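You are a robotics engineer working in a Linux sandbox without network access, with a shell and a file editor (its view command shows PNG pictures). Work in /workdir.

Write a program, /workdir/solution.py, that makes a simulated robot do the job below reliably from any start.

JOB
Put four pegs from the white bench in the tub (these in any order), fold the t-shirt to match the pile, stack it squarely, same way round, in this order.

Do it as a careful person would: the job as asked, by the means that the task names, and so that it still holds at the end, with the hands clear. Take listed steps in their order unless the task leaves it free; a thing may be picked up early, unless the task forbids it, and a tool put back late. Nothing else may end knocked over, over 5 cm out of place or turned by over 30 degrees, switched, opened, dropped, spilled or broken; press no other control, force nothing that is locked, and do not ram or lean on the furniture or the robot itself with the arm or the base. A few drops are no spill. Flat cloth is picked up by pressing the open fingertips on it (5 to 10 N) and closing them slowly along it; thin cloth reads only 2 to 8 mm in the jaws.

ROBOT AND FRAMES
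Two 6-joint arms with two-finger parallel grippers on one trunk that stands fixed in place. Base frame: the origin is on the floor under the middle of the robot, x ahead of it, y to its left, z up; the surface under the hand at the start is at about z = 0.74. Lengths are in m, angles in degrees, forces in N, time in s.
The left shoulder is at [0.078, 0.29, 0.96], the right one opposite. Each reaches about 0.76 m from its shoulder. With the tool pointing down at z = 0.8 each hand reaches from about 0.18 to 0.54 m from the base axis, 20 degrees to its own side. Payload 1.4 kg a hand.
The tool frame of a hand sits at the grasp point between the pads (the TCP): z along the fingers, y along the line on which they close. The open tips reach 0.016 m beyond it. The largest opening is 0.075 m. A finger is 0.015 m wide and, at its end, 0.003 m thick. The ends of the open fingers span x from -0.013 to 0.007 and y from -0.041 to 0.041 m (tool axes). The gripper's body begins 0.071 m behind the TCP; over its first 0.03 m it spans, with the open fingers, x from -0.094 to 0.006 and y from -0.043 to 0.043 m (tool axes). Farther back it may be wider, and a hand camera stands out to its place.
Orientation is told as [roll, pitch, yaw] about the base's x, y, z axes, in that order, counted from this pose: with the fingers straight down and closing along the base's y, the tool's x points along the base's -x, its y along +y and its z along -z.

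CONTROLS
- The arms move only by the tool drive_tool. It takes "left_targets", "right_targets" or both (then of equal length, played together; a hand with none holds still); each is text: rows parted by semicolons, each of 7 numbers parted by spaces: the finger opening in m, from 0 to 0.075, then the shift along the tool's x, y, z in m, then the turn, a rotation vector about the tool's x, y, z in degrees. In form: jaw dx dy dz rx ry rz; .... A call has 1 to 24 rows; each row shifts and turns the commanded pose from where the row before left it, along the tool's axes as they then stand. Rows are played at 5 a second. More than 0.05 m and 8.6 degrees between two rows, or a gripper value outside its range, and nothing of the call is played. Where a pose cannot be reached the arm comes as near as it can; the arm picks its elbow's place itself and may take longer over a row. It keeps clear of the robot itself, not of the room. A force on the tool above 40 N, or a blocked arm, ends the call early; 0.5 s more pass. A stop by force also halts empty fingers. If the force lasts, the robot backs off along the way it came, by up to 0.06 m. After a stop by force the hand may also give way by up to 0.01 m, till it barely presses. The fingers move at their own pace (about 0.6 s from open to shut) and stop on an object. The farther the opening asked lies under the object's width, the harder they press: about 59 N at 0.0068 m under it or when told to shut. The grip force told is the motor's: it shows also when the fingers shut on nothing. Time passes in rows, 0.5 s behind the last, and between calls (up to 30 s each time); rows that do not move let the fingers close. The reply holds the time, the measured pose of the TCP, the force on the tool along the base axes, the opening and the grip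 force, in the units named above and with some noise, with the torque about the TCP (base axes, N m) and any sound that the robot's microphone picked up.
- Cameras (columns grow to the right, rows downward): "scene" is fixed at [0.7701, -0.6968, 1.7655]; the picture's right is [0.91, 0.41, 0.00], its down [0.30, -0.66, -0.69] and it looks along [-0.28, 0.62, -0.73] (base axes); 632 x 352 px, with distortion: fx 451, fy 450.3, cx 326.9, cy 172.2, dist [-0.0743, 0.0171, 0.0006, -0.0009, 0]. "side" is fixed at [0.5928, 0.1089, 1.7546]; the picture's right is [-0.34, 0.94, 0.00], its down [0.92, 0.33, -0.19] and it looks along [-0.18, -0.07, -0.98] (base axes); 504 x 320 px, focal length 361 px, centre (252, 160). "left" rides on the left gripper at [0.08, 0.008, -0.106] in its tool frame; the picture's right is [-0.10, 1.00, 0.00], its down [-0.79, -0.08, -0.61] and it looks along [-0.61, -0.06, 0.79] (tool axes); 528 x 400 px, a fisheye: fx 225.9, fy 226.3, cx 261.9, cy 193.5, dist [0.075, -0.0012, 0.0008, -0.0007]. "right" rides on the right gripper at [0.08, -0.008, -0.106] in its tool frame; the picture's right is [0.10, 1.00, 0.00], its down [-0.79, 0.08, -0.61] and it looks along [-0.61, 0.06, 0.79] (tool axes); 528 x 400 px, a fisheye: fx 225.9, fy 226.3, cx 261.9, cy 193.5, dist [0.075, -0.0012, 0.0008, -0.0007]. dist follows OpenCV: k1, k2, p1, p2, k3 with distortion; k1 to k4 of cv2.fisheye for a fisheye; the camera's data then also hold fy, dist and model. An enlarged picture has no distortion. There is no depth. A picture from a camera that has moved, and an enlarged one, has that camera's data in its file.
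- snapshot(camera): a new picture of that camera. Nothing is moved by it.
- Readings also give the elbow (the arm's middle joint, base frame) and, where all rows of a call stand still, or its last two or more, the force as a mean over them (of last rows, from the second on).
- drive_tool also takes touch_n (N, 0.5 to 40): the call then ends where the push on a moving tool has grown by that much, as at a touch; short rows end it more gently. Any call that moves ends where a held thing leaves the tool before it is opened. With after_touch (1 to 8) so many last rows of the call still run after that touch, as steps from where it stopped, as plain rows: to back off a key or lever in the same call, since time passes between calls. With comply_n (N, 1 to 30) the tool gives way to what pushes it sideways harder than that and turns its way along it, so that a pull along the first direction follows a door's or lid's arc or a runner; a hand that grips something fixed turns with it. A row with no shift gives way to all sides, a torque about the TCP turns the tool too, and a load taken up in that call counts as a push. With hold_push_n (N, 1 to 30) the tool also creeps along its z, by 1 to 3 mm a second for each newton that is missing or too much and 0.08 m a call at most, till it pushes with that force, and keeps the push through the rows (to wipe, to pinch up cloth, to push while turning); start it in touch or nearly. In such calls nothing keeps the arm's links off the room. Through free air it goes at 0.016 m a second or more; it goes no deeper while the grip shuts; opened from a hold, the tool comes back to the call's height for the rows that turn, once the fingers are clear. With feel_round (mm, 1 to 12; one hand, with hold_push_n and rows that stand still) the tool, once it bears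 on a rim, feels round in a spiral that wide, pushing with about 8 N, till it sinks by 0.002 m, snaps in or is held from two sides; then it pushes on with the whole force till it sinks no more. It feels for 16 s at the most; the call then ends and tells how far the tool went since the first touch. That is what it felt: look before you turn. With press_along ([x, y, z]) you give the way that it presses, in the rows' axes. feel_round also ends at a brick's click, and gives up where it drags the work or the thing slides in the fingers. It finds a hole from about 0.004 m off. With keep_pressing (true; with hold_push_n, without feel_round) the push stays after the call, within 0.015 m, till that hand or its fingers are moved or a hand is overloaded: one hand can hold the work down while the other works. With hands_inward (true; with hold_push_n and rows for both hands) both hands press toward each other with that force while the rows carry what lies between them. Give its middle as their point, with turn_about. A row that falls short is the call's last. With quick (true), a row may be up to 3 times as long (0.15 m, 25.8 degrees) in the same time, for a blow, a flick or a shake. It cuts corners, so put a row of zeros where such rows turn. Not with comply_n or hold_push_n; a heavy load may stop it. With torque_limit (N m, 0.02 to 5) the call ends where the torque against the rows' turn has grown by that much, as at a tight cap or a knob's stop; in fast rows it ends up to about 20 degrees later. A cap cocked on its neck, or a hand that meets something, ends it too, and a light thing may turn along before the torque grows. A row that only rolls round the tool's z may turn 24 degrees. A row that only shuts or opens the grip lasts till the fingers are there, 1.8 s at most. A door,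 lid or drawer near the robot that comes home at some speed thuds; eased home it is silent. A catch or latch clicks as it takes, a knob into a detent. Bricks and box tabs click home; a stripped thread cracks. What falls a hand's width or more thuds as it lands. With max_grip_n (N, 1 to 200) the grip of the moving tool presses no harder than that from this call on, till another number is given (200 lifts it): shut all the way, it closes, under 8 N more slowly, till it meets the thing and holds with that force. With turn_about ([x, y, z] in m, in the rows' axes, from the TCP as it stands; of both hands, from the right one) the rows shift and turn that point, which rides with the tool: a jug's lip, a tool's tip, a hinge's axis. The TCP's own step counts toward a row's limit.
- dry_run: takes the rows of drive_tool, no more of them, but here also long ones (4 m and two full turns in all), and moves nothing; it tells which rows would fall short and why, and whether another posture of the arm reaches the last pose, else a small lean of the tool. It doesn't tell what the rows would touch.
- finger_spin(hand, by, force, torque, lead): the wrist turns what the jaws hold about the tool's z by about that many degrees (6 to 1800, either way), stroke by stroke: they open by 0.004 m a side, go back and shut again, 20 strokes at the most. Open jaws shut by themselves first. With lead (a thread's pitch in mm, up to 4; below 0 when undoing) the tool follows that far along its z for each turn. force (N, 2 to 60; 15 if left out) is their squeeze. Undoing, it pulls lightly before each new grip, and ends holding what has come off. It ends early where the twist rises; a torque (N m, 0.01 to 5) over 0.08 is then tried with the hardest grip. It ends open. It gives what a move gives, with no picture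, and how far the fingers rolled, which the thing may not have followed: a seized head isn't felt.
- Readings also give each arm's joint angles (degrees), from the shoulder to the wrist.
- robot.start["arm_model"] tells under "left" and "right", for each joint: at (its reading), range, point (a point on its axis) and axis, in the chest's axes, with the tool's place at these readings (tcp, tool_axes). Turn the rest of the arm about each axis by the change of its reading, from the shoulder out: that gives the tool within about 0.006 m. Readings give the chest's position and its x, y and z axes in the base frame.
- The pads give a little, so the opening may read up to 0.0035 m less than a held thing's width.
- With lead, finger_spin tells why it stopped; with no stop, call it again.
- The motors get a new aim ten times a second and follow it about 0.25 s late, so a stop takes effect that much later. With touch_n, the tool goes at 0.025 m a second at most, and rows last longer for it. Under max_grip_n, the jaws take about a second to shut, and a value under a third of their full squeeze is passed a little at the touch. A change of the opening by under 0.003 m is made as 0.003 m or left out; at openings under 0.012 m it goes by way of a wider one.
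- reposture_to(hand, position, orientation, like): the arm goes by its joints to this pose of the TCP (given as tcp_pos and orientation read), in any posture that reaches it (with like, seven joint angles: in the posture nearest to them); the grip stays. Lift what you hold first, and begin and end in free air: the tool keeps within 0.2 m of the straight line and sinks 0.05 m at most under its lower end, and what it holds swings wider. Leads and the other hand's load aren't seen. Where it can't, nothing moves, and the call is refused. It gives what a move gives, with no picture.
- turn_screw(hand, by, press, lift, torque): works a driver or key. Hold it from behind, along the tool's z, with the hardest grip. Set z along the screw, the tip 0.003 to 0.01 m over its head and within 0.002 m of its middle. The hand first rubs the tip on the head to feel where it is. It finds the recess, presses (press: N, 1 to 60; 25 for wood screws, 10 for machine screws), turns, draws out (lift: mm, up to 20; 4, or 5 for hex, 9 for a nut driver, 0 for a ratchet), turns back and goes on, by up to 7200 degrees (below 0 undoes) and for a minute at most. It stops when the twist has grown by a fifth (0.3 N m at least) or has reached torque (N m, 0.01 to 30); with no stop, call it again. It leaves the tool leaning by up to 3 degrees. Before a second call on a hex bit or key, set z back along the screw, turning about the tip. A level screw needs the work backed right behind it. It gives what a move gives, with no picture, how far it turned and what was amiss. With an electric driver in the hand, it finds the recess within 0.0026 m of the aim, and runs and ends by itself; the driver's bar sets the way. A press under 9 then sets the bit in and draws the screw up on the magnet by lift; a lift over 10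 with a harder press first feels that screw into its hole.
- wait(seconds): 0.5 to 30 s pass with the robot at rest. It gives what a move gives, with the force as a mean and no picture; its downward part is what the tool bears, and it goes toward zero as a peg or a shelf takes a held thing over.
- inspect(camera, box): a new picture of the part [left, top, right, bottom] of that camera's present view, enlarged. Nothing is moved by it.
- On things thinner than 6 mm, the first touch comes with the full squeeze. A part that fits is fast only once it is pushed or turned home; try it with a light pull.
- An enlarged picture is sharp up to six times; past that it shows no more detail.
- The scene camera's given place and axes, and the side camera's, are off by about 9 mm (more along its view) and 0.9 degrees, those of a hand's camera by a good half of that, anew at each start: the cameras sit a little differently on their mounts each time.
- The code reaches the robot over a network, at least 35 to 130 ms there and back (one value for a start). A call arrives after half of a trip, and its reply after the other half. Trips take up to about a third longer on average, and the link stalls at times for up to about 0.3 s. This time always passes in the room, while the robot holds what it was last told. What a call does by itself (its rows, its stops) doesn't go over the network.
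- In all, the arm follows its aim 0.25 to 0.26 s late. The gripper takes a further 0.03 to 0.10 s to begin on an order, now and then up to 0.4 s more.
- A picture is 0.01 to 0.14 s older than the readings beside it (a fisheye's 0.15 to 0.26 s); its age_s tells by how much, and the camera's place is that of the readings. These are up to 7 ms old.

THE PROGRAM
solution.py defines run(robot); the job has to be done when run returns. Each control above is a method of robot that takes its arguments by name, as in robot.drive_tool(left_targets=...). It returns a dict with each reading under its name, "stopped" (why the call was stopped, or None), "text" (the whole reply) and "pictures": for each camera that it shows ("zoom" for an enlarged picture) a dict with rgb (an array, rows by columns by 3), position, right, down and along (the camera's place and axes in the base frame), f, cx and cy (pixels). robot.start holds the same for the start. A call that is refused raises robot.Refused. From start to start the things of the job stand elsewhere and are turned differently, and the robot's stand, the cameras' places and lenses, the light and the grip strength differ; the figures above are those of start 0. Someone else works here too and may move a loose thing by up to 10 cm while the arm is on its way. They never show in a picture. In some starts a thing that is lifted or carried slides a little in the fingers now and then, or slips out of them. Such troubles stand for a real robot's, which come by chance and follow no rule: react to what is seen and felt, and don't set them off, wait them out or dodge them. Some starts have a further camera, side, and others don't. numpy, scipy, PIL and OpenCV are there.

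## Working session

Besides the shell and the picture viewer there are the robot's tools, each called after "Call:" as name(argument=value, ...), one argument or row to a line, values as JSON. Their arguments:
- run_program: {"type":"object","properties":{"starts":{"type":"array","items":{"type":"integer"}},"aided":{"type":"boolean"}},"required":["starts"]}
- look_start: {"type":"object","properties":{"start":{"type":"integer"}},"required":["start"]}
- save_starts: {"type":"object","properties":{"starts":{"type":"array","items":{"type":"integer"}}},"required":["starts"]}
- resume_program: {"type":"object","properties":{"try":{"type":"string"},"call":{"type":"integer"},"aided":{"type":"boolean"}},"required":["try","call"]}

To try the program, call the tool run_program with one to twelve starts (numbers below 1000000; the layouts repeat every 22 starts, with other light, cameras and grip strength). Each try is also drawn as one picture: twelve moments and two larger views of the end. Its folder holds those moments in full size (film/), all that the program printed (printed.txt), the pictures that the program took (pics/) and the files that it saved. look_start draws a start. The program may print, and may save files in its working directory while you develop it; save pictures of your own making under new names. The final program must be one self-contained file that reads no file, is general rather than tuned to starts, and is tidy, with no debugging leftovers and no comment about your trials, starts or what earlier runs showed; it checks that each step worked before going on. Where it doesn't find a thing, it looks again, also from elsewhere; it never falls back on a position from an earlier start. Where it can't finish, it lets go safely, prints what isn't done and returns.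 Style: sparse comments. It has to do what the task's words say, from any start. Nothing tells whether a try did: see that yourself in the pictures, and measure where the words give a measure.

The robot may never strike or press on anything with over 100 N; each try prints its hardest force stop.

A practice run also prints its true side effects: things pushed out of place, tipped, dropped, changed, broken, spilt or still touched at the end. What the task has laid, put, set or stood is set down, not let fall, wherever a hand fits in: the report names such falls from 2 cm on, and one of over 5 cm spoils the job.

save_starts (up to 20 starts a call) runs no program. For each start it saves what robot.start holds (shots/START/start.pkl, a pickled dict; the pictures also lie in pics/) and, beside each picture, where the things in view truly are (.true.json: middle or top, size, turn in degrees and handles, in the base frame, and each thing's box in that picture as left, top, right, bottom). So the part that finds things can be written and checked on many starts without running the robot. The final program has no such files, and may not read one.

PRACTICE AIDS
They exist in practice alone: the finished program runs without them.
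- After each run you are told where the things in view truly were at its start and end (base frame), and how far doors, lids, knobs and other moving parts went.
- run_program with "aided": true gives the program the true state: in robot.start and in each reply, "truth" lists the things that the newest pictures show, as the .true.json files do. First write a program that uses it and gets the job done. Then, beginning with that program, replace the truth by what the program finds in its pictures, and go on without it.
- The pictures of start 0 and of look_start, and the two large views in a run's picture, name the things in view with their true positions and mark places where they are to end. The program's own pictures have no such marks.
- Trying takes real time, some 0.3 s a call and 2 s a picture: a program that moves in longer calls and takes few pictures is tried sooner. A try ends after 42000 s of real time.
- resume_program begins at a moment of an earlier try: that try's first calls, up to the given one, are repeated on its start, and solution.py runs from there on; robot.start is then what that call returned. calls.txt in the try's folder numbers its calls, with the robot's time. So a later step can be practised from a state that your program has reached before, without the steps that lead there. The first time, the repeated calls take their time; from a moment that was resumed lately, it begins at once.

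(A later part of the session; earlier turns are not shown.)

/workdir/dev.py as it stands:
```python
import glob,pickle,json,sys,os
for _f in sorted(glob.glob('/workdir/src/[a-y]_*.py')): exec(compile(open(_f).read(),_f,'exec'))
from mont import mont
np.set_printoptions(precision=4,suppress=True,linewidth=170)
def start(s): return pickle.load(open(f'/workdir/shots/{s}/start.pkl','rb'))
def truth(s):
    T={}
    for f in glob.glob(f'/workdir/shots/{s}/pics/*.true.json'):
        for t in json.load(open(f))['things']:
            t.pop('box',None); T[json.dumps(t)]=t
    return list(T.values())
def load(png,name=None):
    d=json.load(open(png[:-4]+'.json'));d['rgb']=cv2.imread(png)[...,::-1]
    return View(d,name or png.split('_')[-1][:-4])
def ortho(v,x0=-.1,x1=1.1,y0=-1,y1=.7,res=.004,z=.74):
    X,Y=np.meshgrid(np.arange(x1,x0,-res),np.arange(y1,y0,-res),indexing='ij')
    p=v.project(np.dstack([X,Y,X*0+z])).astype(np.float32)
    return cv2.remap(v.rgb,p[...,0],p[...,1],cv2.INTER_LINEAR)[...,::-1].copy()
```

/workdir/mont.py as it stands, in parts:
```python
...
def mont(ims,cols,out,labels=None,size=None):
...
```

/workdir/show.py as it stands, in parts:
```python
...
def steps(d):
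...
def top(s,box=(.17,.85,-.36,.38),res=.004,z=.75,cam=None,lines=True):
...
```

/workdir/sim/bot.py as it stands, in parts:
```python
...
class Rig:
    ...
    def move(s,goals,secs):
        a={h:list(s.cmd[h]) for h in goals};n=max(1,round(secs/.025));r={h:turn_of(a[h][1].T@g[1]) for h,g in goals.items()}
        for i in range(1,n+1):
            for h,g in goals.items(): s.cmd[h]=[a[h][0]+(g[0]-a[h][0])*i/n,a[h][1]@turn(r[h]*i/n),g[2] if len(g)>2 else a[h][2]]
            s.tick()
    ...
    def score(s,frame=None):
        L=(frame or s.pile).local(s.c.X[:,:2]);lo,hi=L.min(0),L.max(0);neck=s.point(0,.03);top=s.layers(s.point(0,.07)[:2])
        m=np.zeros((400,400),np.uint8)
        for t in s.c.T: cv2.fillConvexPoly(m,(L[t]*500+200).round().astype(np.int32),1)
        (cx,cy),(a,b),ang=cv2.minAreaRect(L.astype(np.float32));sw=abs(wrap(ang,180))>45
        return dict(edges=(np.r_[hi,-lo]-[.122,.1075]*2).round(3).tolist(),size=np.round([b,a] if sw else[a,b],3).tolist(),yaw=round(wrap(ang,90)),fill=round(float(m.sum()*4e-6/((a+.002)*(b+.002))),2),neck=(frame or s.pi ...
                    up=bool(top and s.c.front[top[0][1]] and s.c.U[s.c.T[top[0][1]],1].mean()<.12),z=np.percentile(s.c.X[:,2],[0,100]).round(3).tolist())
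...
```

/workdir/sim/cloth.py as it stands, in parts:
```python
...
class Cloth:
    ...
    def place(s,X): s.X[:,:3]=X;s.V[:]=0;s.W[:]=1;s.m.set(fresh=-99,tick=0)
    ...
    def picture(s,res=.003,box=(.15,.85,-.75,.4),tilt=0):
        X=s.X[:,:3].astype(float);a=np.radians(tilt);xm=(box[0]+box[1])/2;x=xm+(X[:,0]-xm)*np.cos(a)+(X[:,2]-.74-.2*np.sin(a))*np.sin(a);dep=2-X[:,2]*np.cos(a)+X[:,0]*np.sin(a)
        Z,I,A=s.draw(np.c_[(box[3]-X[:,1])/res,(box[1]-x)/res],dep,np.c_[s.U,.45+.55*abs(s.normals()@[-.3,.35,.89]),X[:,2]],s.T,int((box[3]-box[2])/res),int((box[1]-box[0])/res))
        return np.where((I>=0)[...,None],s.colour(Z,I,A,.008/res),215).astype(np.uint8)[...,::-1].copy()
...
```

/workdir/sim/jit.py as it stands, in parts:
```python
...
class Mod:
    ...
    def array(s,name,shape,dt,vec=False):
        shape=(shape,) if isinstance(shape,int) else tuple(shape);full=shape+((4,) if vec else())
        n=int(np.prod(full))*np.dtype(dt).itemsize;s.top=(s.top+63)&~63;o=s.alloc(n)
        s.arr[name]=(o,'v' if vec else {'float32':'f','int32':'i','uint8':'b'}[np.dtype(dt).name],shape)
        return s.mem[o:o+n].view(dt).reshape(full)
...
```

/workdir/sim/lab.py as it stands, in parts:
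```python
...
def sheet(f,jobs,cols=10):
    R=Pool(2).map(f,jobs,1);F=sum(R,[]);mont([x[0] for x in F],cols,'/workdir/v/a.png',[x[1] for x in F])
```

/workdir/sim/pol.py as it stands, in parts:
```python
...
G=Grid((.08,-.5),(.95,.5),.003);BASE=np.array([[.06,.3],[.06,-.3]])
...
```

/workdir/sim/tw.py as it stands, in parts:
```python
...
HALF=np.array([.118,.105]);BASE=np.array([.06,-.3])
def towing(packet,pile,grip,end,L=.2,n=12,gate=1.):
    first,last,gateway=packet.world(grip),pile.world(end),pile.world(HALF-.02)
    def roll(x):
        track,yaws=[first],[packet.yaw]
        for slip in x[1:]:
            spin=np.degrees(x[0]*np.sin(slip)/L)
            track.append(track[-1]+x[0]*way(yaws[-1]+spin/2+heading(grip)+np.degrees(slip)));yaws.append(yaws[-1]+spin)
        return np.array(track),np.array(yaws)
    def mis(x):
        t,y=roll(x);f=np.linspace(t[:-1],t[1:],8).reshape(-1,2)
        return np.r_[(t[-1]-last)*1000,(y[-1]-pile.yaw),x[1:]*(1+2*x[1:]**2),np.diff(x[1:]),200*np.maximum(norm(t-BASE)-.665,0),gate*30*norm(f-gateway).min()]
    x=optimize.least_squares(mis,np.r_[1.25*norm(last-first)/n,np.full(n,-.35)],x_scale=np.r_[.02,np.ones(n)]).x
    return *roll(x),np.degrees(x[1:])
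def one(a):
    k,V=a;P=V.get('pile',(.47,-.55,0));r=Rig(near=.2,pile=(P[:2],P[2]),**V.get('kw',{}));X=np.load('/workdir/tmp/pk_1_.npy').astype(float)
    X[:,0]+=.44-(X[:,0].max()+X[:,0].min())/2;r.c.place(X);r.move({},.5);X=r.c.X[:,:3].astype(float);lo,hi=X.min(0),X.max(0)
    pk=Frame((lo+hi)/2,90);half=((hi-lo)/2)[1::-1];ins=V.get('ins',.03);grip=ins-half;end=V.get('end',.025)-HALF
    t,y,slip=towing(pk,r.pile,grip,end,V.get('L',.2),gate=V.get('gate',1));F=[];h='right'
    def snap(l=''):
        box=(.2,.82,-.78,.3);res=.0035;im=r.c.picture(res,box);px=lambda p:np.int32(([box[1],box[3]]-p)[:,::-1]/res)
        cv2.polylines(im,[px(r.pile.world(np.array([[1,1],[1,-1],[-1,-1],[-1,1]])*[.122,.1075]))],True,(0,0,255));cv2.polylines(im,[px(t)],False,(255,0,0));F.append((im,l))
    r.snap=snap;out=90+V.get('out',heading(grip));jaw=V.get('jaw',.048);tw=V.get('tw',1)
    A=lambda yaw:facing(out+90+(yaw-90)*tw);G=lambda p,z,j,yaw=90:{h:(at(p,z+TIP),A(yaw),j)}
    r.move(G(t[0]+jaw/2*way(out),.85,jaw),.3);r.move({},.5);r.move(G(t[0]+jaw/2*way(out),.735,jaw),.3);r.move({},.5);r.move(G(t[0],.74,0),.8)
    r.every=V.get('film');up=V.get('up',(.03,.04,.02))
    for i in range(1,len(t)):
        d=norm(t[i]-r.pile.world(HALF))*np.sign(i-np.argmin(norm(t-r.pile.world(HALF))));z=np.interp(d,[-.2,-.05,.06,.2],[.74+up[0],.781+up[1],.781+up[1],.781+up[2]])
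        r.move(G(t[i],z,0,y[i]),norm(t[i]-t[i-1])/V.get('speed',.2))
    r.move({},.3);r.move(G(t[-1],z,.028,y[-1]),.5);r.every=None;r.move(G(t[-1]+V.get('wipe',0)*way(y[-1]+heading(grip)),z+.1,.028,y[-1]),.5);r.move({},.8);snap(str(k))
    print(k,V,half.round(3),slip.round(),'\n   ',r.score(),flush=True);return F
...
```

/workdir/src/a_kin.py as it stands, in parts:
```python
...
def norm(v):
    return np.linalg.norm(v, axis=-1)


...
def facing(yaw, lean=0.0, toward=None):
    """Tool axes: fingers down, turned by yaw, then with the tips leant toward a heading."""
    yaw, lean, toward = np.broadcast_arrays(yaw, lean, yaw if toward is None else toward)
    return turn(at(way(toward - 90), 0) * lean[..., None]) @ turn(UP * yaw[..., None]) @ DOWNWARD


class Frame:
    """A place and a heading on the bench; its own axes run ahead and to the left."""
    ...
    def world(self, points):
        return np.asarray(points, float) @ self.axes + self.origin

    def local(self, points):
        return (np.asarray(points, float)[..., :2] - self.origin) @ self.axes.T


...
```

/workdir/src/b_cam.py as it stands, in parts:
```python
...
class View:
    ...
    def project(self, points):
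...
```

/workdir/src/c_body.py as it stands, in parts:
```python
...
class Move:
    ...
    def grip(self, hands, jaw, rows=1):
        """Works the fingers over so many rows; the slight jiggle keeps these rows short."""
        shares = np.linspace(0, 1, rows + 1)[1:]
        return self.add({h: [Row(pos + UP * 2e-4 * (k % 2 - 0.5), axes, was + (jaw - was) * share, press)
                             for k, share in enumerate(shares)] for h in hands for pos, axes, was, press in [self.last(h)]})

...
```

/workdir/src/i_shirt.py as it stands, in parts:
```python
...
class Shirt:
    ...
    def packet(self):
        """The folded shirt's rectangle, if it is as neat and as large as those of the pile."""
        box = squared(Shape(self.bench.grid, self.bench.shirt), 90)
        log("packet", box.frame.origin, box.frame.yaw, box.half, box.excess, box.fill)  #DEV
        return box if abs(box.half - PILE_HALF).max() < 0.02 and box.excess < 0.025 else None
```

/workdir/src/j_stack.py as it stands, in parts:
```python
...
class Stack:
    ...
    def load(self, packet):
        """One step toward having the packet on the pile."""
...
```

View /workdir/v/a.png

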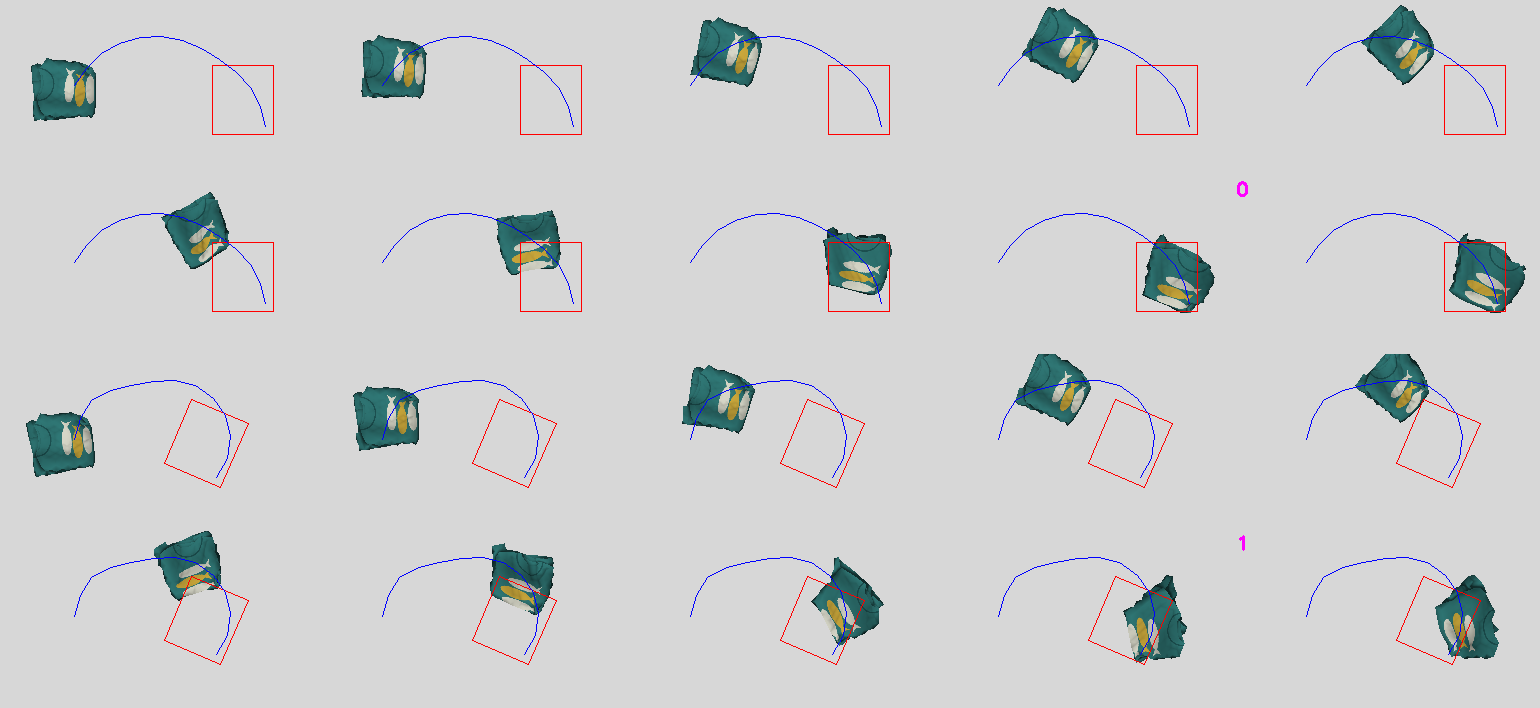

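```bash
cd /workdir/sim; export OPENBLAS_NUM_THREADS=1; time python3 tw.py "[dict(film=.9,L=.12),dict(film=.9,L=.07),dict(film=.9,tw=0),dict(film=.9,L=.1,pile=(.506,-.422,-23)),dict(film=.9,L=.1,pile=(.477,-.557,31))]" 7
```

```text
0 {'film': 0.9, 'L': 0.12} [0.12 0.11] [ -7.  -9. -11. -12. -14. -15. -16. -17. -18. -17. -16. -14.] 
    {'edges': [-0.026, 0.073, 0.024, -0.012], 'size': [0.224, 0.257], 'yaw': 12, 'fill': 0.83, 'neck': [0.034, 0.023], 'up': True, 'z': [0.741, 0.828]}
1 {'film': 0.9, 'L': 0.07} [0.12 0.11] [ -6.  -6.  -7.  -8.  -9. -10. -11. -12. -13. -11.  -5.   1.] 
    {'edges': [-0.059, 0.077, 0.028, -0.033], 'size': [0.204, 0.247], 'yaw': 8, 'fill': 0.84, 'neck': [0.028, 0.041], 'up': True, 'z': [0.741, 0.841]}
3 {'film': 0.9, 'L': 0.1, 'pile': (0.506, -0.422, -23)} [0.12 0.11] [ 10.   2.  -8. -15. -20. -22. -23. -24. -27. -24. -19. -13.] 
    {'edges': [-0.046, 0.067, 0.029, -0.027], 'size': [0.21, 0.237], 'yaw': 19, 'fill': 0.85, 'neck': [0.023, 0.041], 'up': True, 'z': [0.741, 0.834]}
2 {'film': 0.9, 'tw': 0} [0.12 0.11] [ 11.  -1. -14. -21. -25. -28. -30. -30. -25. -26. -31. -34.] 
    {'edges': [0.059, -0.065, -0.015, 0.087], 'size': [0.228, 0.238], 'yaw': -36, 'fill': 0.71, 'neck': [0.015, -0.156], 'up': True, 'z': [0.741, 0.831]}
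4 {'film': 0.9, 'L': 0.1, 'pile': (0.477, -0.557, 31)} [0.12 0.11] [-15. -14. -13. -12. -11.  -9.  -8.  -6.  -4.  -3.  -1.   0.] 
    {'edges': [-0.035, 0.073, 0.024, -0.025], 'size': [0.222, 0.247], 'yaw': 9, 'fill': 0.84, 'neck': [0.039, 0.032], 'up': True, 'z': [0.741, 0.83]}
real	0m31.357s
user	0m51.978s
sys	0m0.269s
```

View /workdir/v/a.png

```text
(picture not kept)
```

```bash
cd /workdir/sim; export OPENBLAS_NUM_THREADS=1
python3 - <<'E'
s=open('tw.py').read()
s=s.replace("pile.world(end),pile.world(HALF-.02)","pile.world([0,HALF[1]]),0").replace(",gate*30*norm(f-gateway).min()]","]")
s=s.replace("return *roll(x),np.degrees(x[1:])","t,y=roll(x);return np.vstack([t,np.linspace(last,pile.world(end),6)[1:]]),np.r_[y,[pile.yaw]*5],np.degrees(x[1:])")
s=s.replace("grip=ins-half;end=V.get('end',.025)-HALF","grip=np.array([V.get('gx',0),ins-half[1]]);end=np.array([V.get('gx',0),V.get('end',.02)-HALF[1]])").replace("V.get('L',.2)","V.get('L',.15)")
s=s.replace("d=norm(t[i]-r.pile.world(HALF))*np.sign(i-np.argmin(norm(t-r.pile.world(HALF))));z=np.interp(d,[-.2,-.05,.06,.2]","d=HALF[1]-r.pile.local(t[i])[1];z=np.interp(d,[-.15,-.03,.06,.18]")
s=s.replace("im=r.c.picture(res,box);","box=V.get('box',box);im=r.c.picture(res,box);")
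open('ts.py','w').write(s)
E
time python3 ts.py "[dict(film=.8),dict(film=.8,up=(.02,.06,.02)),dict(film=.8,tw=0),dict(film=.8,pile=(.506,-.422,-23)),dict(film=.8,pile=(.477,-.557,31))]" 7
```

```text
0 {'film': 0.8} [0.12 0.11] [-41. -42. -42. -42. -41. -40. -37. -33. -24.   9.  29.  35.] 
    {'edges': [-0.019, 0.021, -0.015, 0.002], 'size': [0.197, 0.244], 'yaw': -6, 'fill': 0.86, 'neck': [0.072, -0.01], 'up': True, 'z': [0.741, 0.836]}
1 {'film': 0.8, 'up': (0.02, 0.06, 0.02)} [0.12 0.11] [-41. -42. -42. -42. -41. -40. -37. -33. -24.   9.  29.  35.] 
    {'edges': [-0.018, 0.017, -0.025, 0.001], 'size': [0.199, 0.235], 'yaw': -1, 'fill': 0.83, 'neck': [0.078, -0.015], 'up': True, 'z': [0.744, 0.834]}
3 {'film': 0.8, 'pile': (0.506, -0.422, -23)} [0.12 0.11] [-25. -28. -30. -32. -33. -34. -34. -35. -35. -34. -33. -32.] 
    {'edges': [-0.02, 0.053, -0.019, 0.001], 'size': [0.201, 0.269], 'yaw': -3, 'fill': 0.83, 'neck': [0.071, 0.003], 'up': True, 'z': [0.741, 0.832]}
2 {'film': 0.8, 'tw': 0} [0.12 0.11] [-41. -42. -42. -42. -41. -40. -37. -33. -24.   9.  29.  35.] 
    {'edges': [0.017, 0.042, -0.047, -0.003], 'size': [0.201, 0.246], 'yaw': 10, 'fill': 0.75, 'neck': [0.071, -0.022], 'up': True, 'z': [0.741, 0.845]}
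4 {'film': 0.8, 'pile': (0.477, -0.557, 31)} [0.12 0.11] [-43. -48. -51. -51. -50. -47. -40.   4.  40.  47.  50.  51.] 
    {'edges': [-0.024, 0.022, -0.012, 0.001], 'size': [0.202, 0.242], 'yaw': -2, 'fill': 0.8, 'neck': [0.064, -0.014], 'up': True, 'z': [0.758, 0.837]}
real	0m38.505s
user	1m0.846s
sys	0m0.363s
```

View /workdir/v/a.png

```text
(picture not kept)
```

```bash
cd /workdir/sim; export OPENBLAS_NUM_THREADS=1; cat > ts.py <<'E'
# side tow lab: ts.py "[dict(pile=(x,y,yaw),...)]" cols
from lab import *
HALF=np.array([.118,.105]);BASE=np.array([.06,-.3])
def towing(packet,pile,grip,L,a=-45,k=(.12,.14)):
    first,last=packet.world(grip),pile.world([grip[0],HALF[1]+.03]);s=np.linspace(0,1,13)[:,None]
    P=[first,first+k[0]*way(packet.yaw-90+a),last+k[1]*pile.axes[1],last];t=sum(c*s**i*(1-s)**(3-i)*p for i,(c,p) in enumerate(zip((1,3,3,1),P)))
    d=np.r_[0,np.cumsum(norm(np.diff(t,axis=0)))];w=np.exp(-d/L);w=(w-w[-1])/(1-w[-1]);return t,pile.yaw+(packet.yaw-pile.yaw)*w
def one(a):
    k,V=a;P=V.get('pile',(.47,-.55,0));r=Rig(near=.2,pile=(P[:2],P[2]),**V.get('kw',{}));X=np.load('/workdir/tmp/%s.npy'%V.get('pk','pk_1_')).astype(float)
    X[:,0]+=.44-(X[:,0].max()+X[:,0].min())/2;r.c.place(X);r.move({},.5);X=r.c.X[:,:3].astype(float);lo,hi=X.min(0),X.max(0)
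    pk=Frame((lo+hi)/2,90);half=((hi-lo)/2)[1::-1];grip=np.array([V.get('gx',0),V.get('ins',.03)-half[1]])
    t,y=towing(pk,r.pile,grip,V.get('L',.17),V.get('a',-45));F=[];h='right';up=V.get('up',(.015,.04,.015));z=np.full(len(t),.74+up[0]);z[-2:]=.76+up[1]/2+up[0]/2,.781+up[1]
    t=np.vstack([t,r.pile.world([[grip[0],e] for e in(.05,-.03,V.get('end',.02)-HALF[1])])]);y=np.r_[y,[r.pile.yaw]*3];z=np.r_[z,.781+np.array([up[1],(up[1]+up[2])/2,up[2]])]
    def snap(l=''):
        c=r.c.X[:,:2].mean(0);box=(c[0]-.17,c[0]+.17,c[1]-.17,c[1]+.17);res=.0017;im=cv2.resize(r.c.picture(res,box),(200,200));px=lambda p:np.int32(([box[1],box[3]]-p)[:,::-1]/res)
        cv2.polylines(im,[px(r.pile.world(np.array([[1,1],[1,-1],[-1,-1],[-1,1]])*[.122,.1075]))],True,(0,0,255));F.append((im,l))
    r.snap=snap;jaw=V.get('jaw',.048);snap(str(k));lean=V.get('lean',0)
    A=lambda yaw,l:facing(yaw,l,yaw+90);G=lambda p,z,j,yaw=90,l=0:{h:(at(p,z)-TIP*A(yaw,l)[:,2],A(yaw,l),j)}
    r.move(G(t[0]+[jaw/2,0],.85,jaw),.3);r.move({},.5);r.move(G(t[0]+[jaw/2,0],.735,jaw),.3);r.move({},.5);r.move(G(t[0],.74,0),.8);snap()
    for i in range(1,len(t)):
        r.move(G(t[i],z[i],0,y[i],lean*min(i/3,1)),norm(t[i]-t[i-1])/V.get('speed',.2))
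        if i in(4,10,12,13,14): snap()
    r.move({},.3);r.move(G(t[-1],z[-1],.028,y[-1],lean),.5);e=t[-1]+V.get('wipe',0)*way(y[-1]-90);r.move(G(e,z[-1],.028,y[-1],lean),.3);r.move(G(e,z[-1]+.1,.028,y[-1],lean),.5);r.move({},.8);snap()
    print(k,V,'\n   ',r.score(),flush=True);r.c.X[:,2]=1.6-r.c.X[:,2];snap('below');return F
if __name__=='__main__': sheet(one,list(enumerate(eval(sys.argv[1]))),9)
E
time python3 ts.py "[dict(),dict(up=(.015,.065,.015)),dict(gx=.025),dict(lean=35),dict(up=(.015,.02,.01)),dict(gx=.05)]"
```

```text
1 {'up': (0.015, 0.065, 0.015)} 
    {'edges': [-0.023, 0.037, -0.016, -0.001], 'size': [0.201, 0.253], 'yaw': -2, 'fill': 0.83, 'neck': [0.071, -0.011], 'up': True, 'z': [0.741, 0.835]}
0 {} 
    {'edges': [-0.008, 0.035, -0.019, -0.002], 'size': [0.218, 0.243], 'yaw': 3, 'fill': 0.85, 'neck': [0.074, -0.004], 'up': True, 'z': [0.741, 0.834]}
2 {'gx': 0.025} 
    {'edges': [0.024, 0.023, -0.021, -0.005], 'size': [0.203, 0.236], 'yaw': -25, 'fill': 0.81, 'neck': [0.091, -0.033], 'up': True, 'z': [0.75, 0.846]}
3 {'lean': 35} 
    {'edges': [-0.021, 0.001, -0.026, 0.014], 'size': [0.196, 0.231], 'yaw': 0, 'fill': 0.82, 'neck': [0.069, -0.033], 'up': True, 'z': [0.778, 0.841]}
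4 {'up': (0.015, 0.02, 0.01)} 
    {'edges': [-0.027, 0.032, -0.013, 0.004], 'size': [0.205, 0.25], 'yaw': 0, 'fill': 0.82, 'neck': [0.067, -0.012], 'up': True, 'z': [0.741, 0.833]}
5 {'gx': 0.05} 
    {'edges': [0.062, 0.046, -0.054, 0.025], 'size': [0.223, 0.233], 'yaw': -32, 'fill': 0.82, 'neck': [0.118, -0.041], 'up': True, 'z': [0.741, 0.831]}
real	0m33.765s
user	1m3.907s
sys	0m0.361s
```

View /workdir/v/a.png

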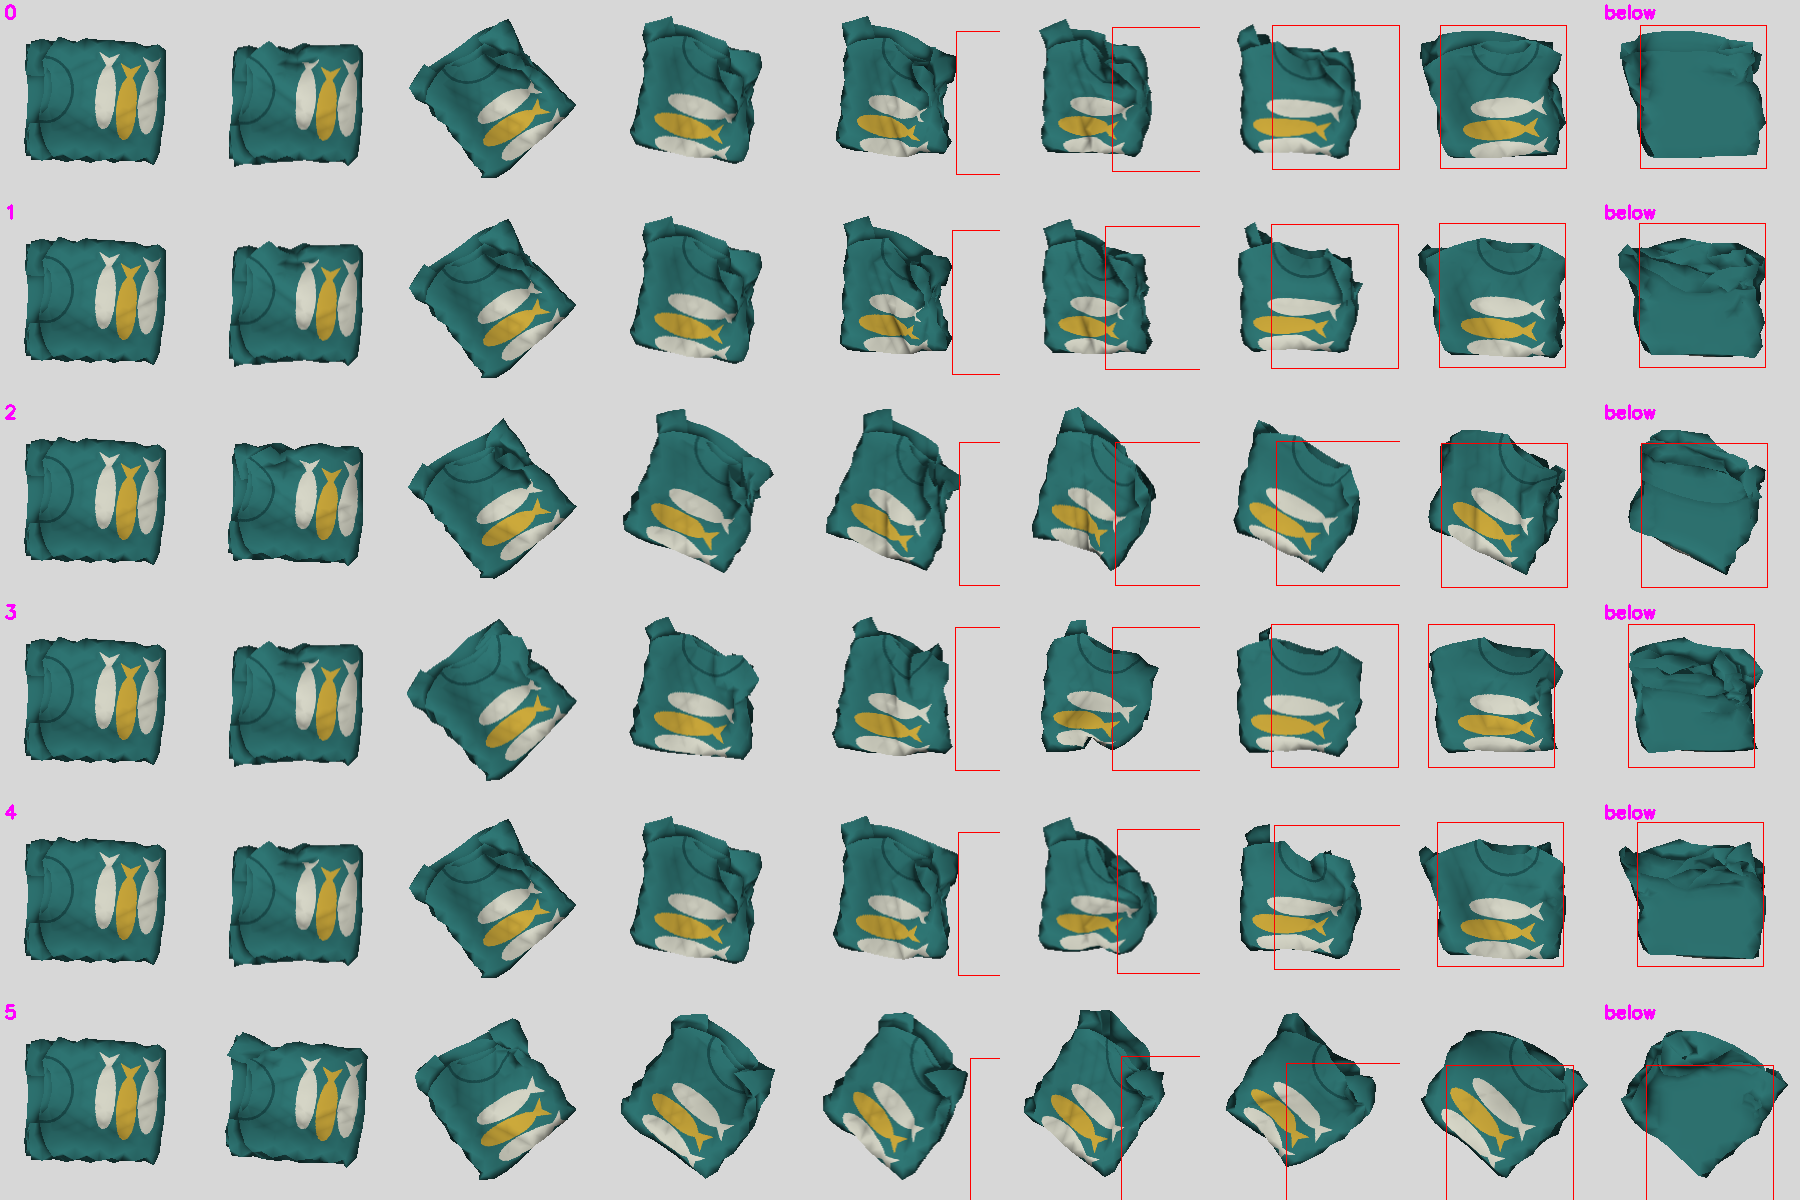

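```bash
cd /workdir; export OPENBLAS_NUM_THREADS=1; python3 show.py runs/017_start20 runs/017_start21 runs/017_start5 res=.0024 cols=7 "box=(.22,.76,-.3,.33)" "only=['over','under','fold']"
```

```text
(no output)
```

View /workdir/v/a.png

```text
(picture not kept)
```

```bash
cd /workdir; export OPENBLAS_NUM_THREADS=1; cat > tmp/v4.py <<'E'
exec(open('show.py').read().split("if __name__")[0])
ims=[];L=[]
for n,ks in ((14,[0]),(12,[0,1]),(9,[1,2,3]),(11,[2,3]),(20,[3,4,5]),(21,[3,4,5,6])):
    S=steps('runs/017_start%d'%n);O=[i for i,s in enumerate(S) if s['label']=='over']
    for k in ks:
        i=O[k];v=S[i+1]['sights'][0];c=v.project(np.array([[.47,.03,1.0]]))[0];w=.36*v.focal[0]/norm(v.pos-[.47,.03,1.0])
        a=cv2.warpAffine(v.rgb[...,::-1],np.float32([[w/100,0,c[0]-w],[0,w/100,c[1]-w]]),(200,200),flags=cv2.WARP_INVERSE_MAP|cv2.INTER_CUBIC)
        p=S[i]['lines'][-1];T=lambda s,l:cv2.resize(top(s,(.22,.76,-.27,.31),.0027,lines=l),(215,200))
        ims.append(np.hstack([T(S[i],1),a,T(S[i+2],0)]));L.append('%d #%d %.3f'%(n,k,norm(p[0]-p[1])))
mont(ims,3,'v/a.png',L)
E
python3 - < tmp/v4.py; grep "choice\|pinched\|stretch\|crease" runs/017_start21/log.txt | sed -n 28,62p | cut -c1-150
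```

```text
[164 235s 2366] stretch 0.4692 0.4452
[170 243s 2494] choice over False [[0.5292, 0.2293], [0.5487, -0.1221]] 1.6775
[171 248s 2552] pinched [[0.5278, 0.238, 0.7419], [0.547, -0.1295, 0.7343]] [0.0032, 0.0028] [7.4, 4.6]
[173 250s 2634] stretch 0.3559 0.3562
[174 251s 2664] stretch 0.4159 0.4114
[175 252s 2700] stretch 0.474 0.4621
[176 253s 2723] stretch 0.5046 0.4815
[182 261s 2953] choice over True [[0.4783, 0.1956], [0.398, -0.1894]] 0.8603
[183 266s 3020] pinched [[0.4803, 0.2023, 0.7427], [0.3935, -0.1959, 0.7352]] [0.0028, 0.0028] [7.1, 3.9]
[191 276s 3244] crease [ 0.002 -0.01 ] 0.003
[191 276s 3244] choice over True [[0.4966, 0.2411], [0.5061, -0.155]] 0.8568
[192 281s 3355] pinched [[0.4965, 0.2465, 0.7421], [0.5034, -0.1607, 0.7335]] [0.0016, 0.0036] [5.7, 4.4]
[200 296s 3701] choice over True [[0.5359, 0.1966], [0.4872, -0.1825]] 0.8632
[201 301s 3758] pinched [[0.5358, 0.2033, 0.7432], [0.4841, -0.1877, 0.734]] [0.0032, 0.0034] [6.5, 3.6]
[209 316s 3985] choice over True [[0.4542, 0.214], [0.4579, -0.161]] 0.8665
[210 320s 4039] pinched [[0.4543, 0.2213, 0.7423], [0.4565, -0.168, 0.7347]] [0.0034, 0.003] [8.1, 5.0]
[218 330s 4198] choice over True [[0.459, 0.2352], [0.4866, -0.1458]] 0.8629
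[219 334s 4242] pinched [[0.4572, 0.242, 0.7418], [0.4845, -0.1516, 0.7335]] [0.0028, 0.0028] [6.6, 4.6]
[227 344s 4559] crease [-0.04  -0.046] 0.0183
[227 344s 4559] choice over True [[0.4895, 0.2352], [0.514, -0.1368]] 0.8663
[228 349s 4670] pinched [[0.4893, 0.2419, 0.742], [0.5114, -0.1448, 0.7335]] [0.0016, 0.0028] [7.5, 5.3]
[236 359s 4896] choice over False [[0.5683, 0.1698], [0.507, -0.1649]] 1.7001
[237 364s 4961] pinched [[0.5697, 0.1764, 0.7439], [0.5031, -0.1709, 0.7339]] [0.0042, 0.0032] [7.8, 3.3]
[239 366s 5025] stretch 0.3443 0.3432
[240 367s 5043] stretch 0.4043 0.4007
[241 368s 5061] stretch 0.4643 0.4432
[247 376s 5233] choice over True [[0.4834, 0.1958], [0.4071, -0.1594]] 0.8732
[248 380s 5298] pinched [[0.4846, 0.2019, 0.7426], [0.4029, -0.1645, 0.7349]] [0.0028, 0.0034] [6.1, 3.3]
[256 395s 5637] choice over True [[0.5137, 0.1783], [0.4281, -0.1805]] 0.8684
[257 400s 5706] pinched [[0.5152, 0.1841, 0.7429], [0.4253, -0.184, 0.7348]] [0.0044, 0.004] [7.9, 2.8]
[265 410s 5913] choice over False [[0.5095, 0.1935], [0.4595, -0.1618]] 1.6611
[266 415s 5963] pinched [[0.5092, 0.2, 0.743], [0.4556, -0.1672, 0.7346]] [0.0024, 0.0038] [6.1, 3.6]
[268 418s 6015] stretch 0.3629 0.3648
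[269 419s 6029] stretch 0.4229 0.424
[270 420s 6045] stretch 0.4829 0.4668
```

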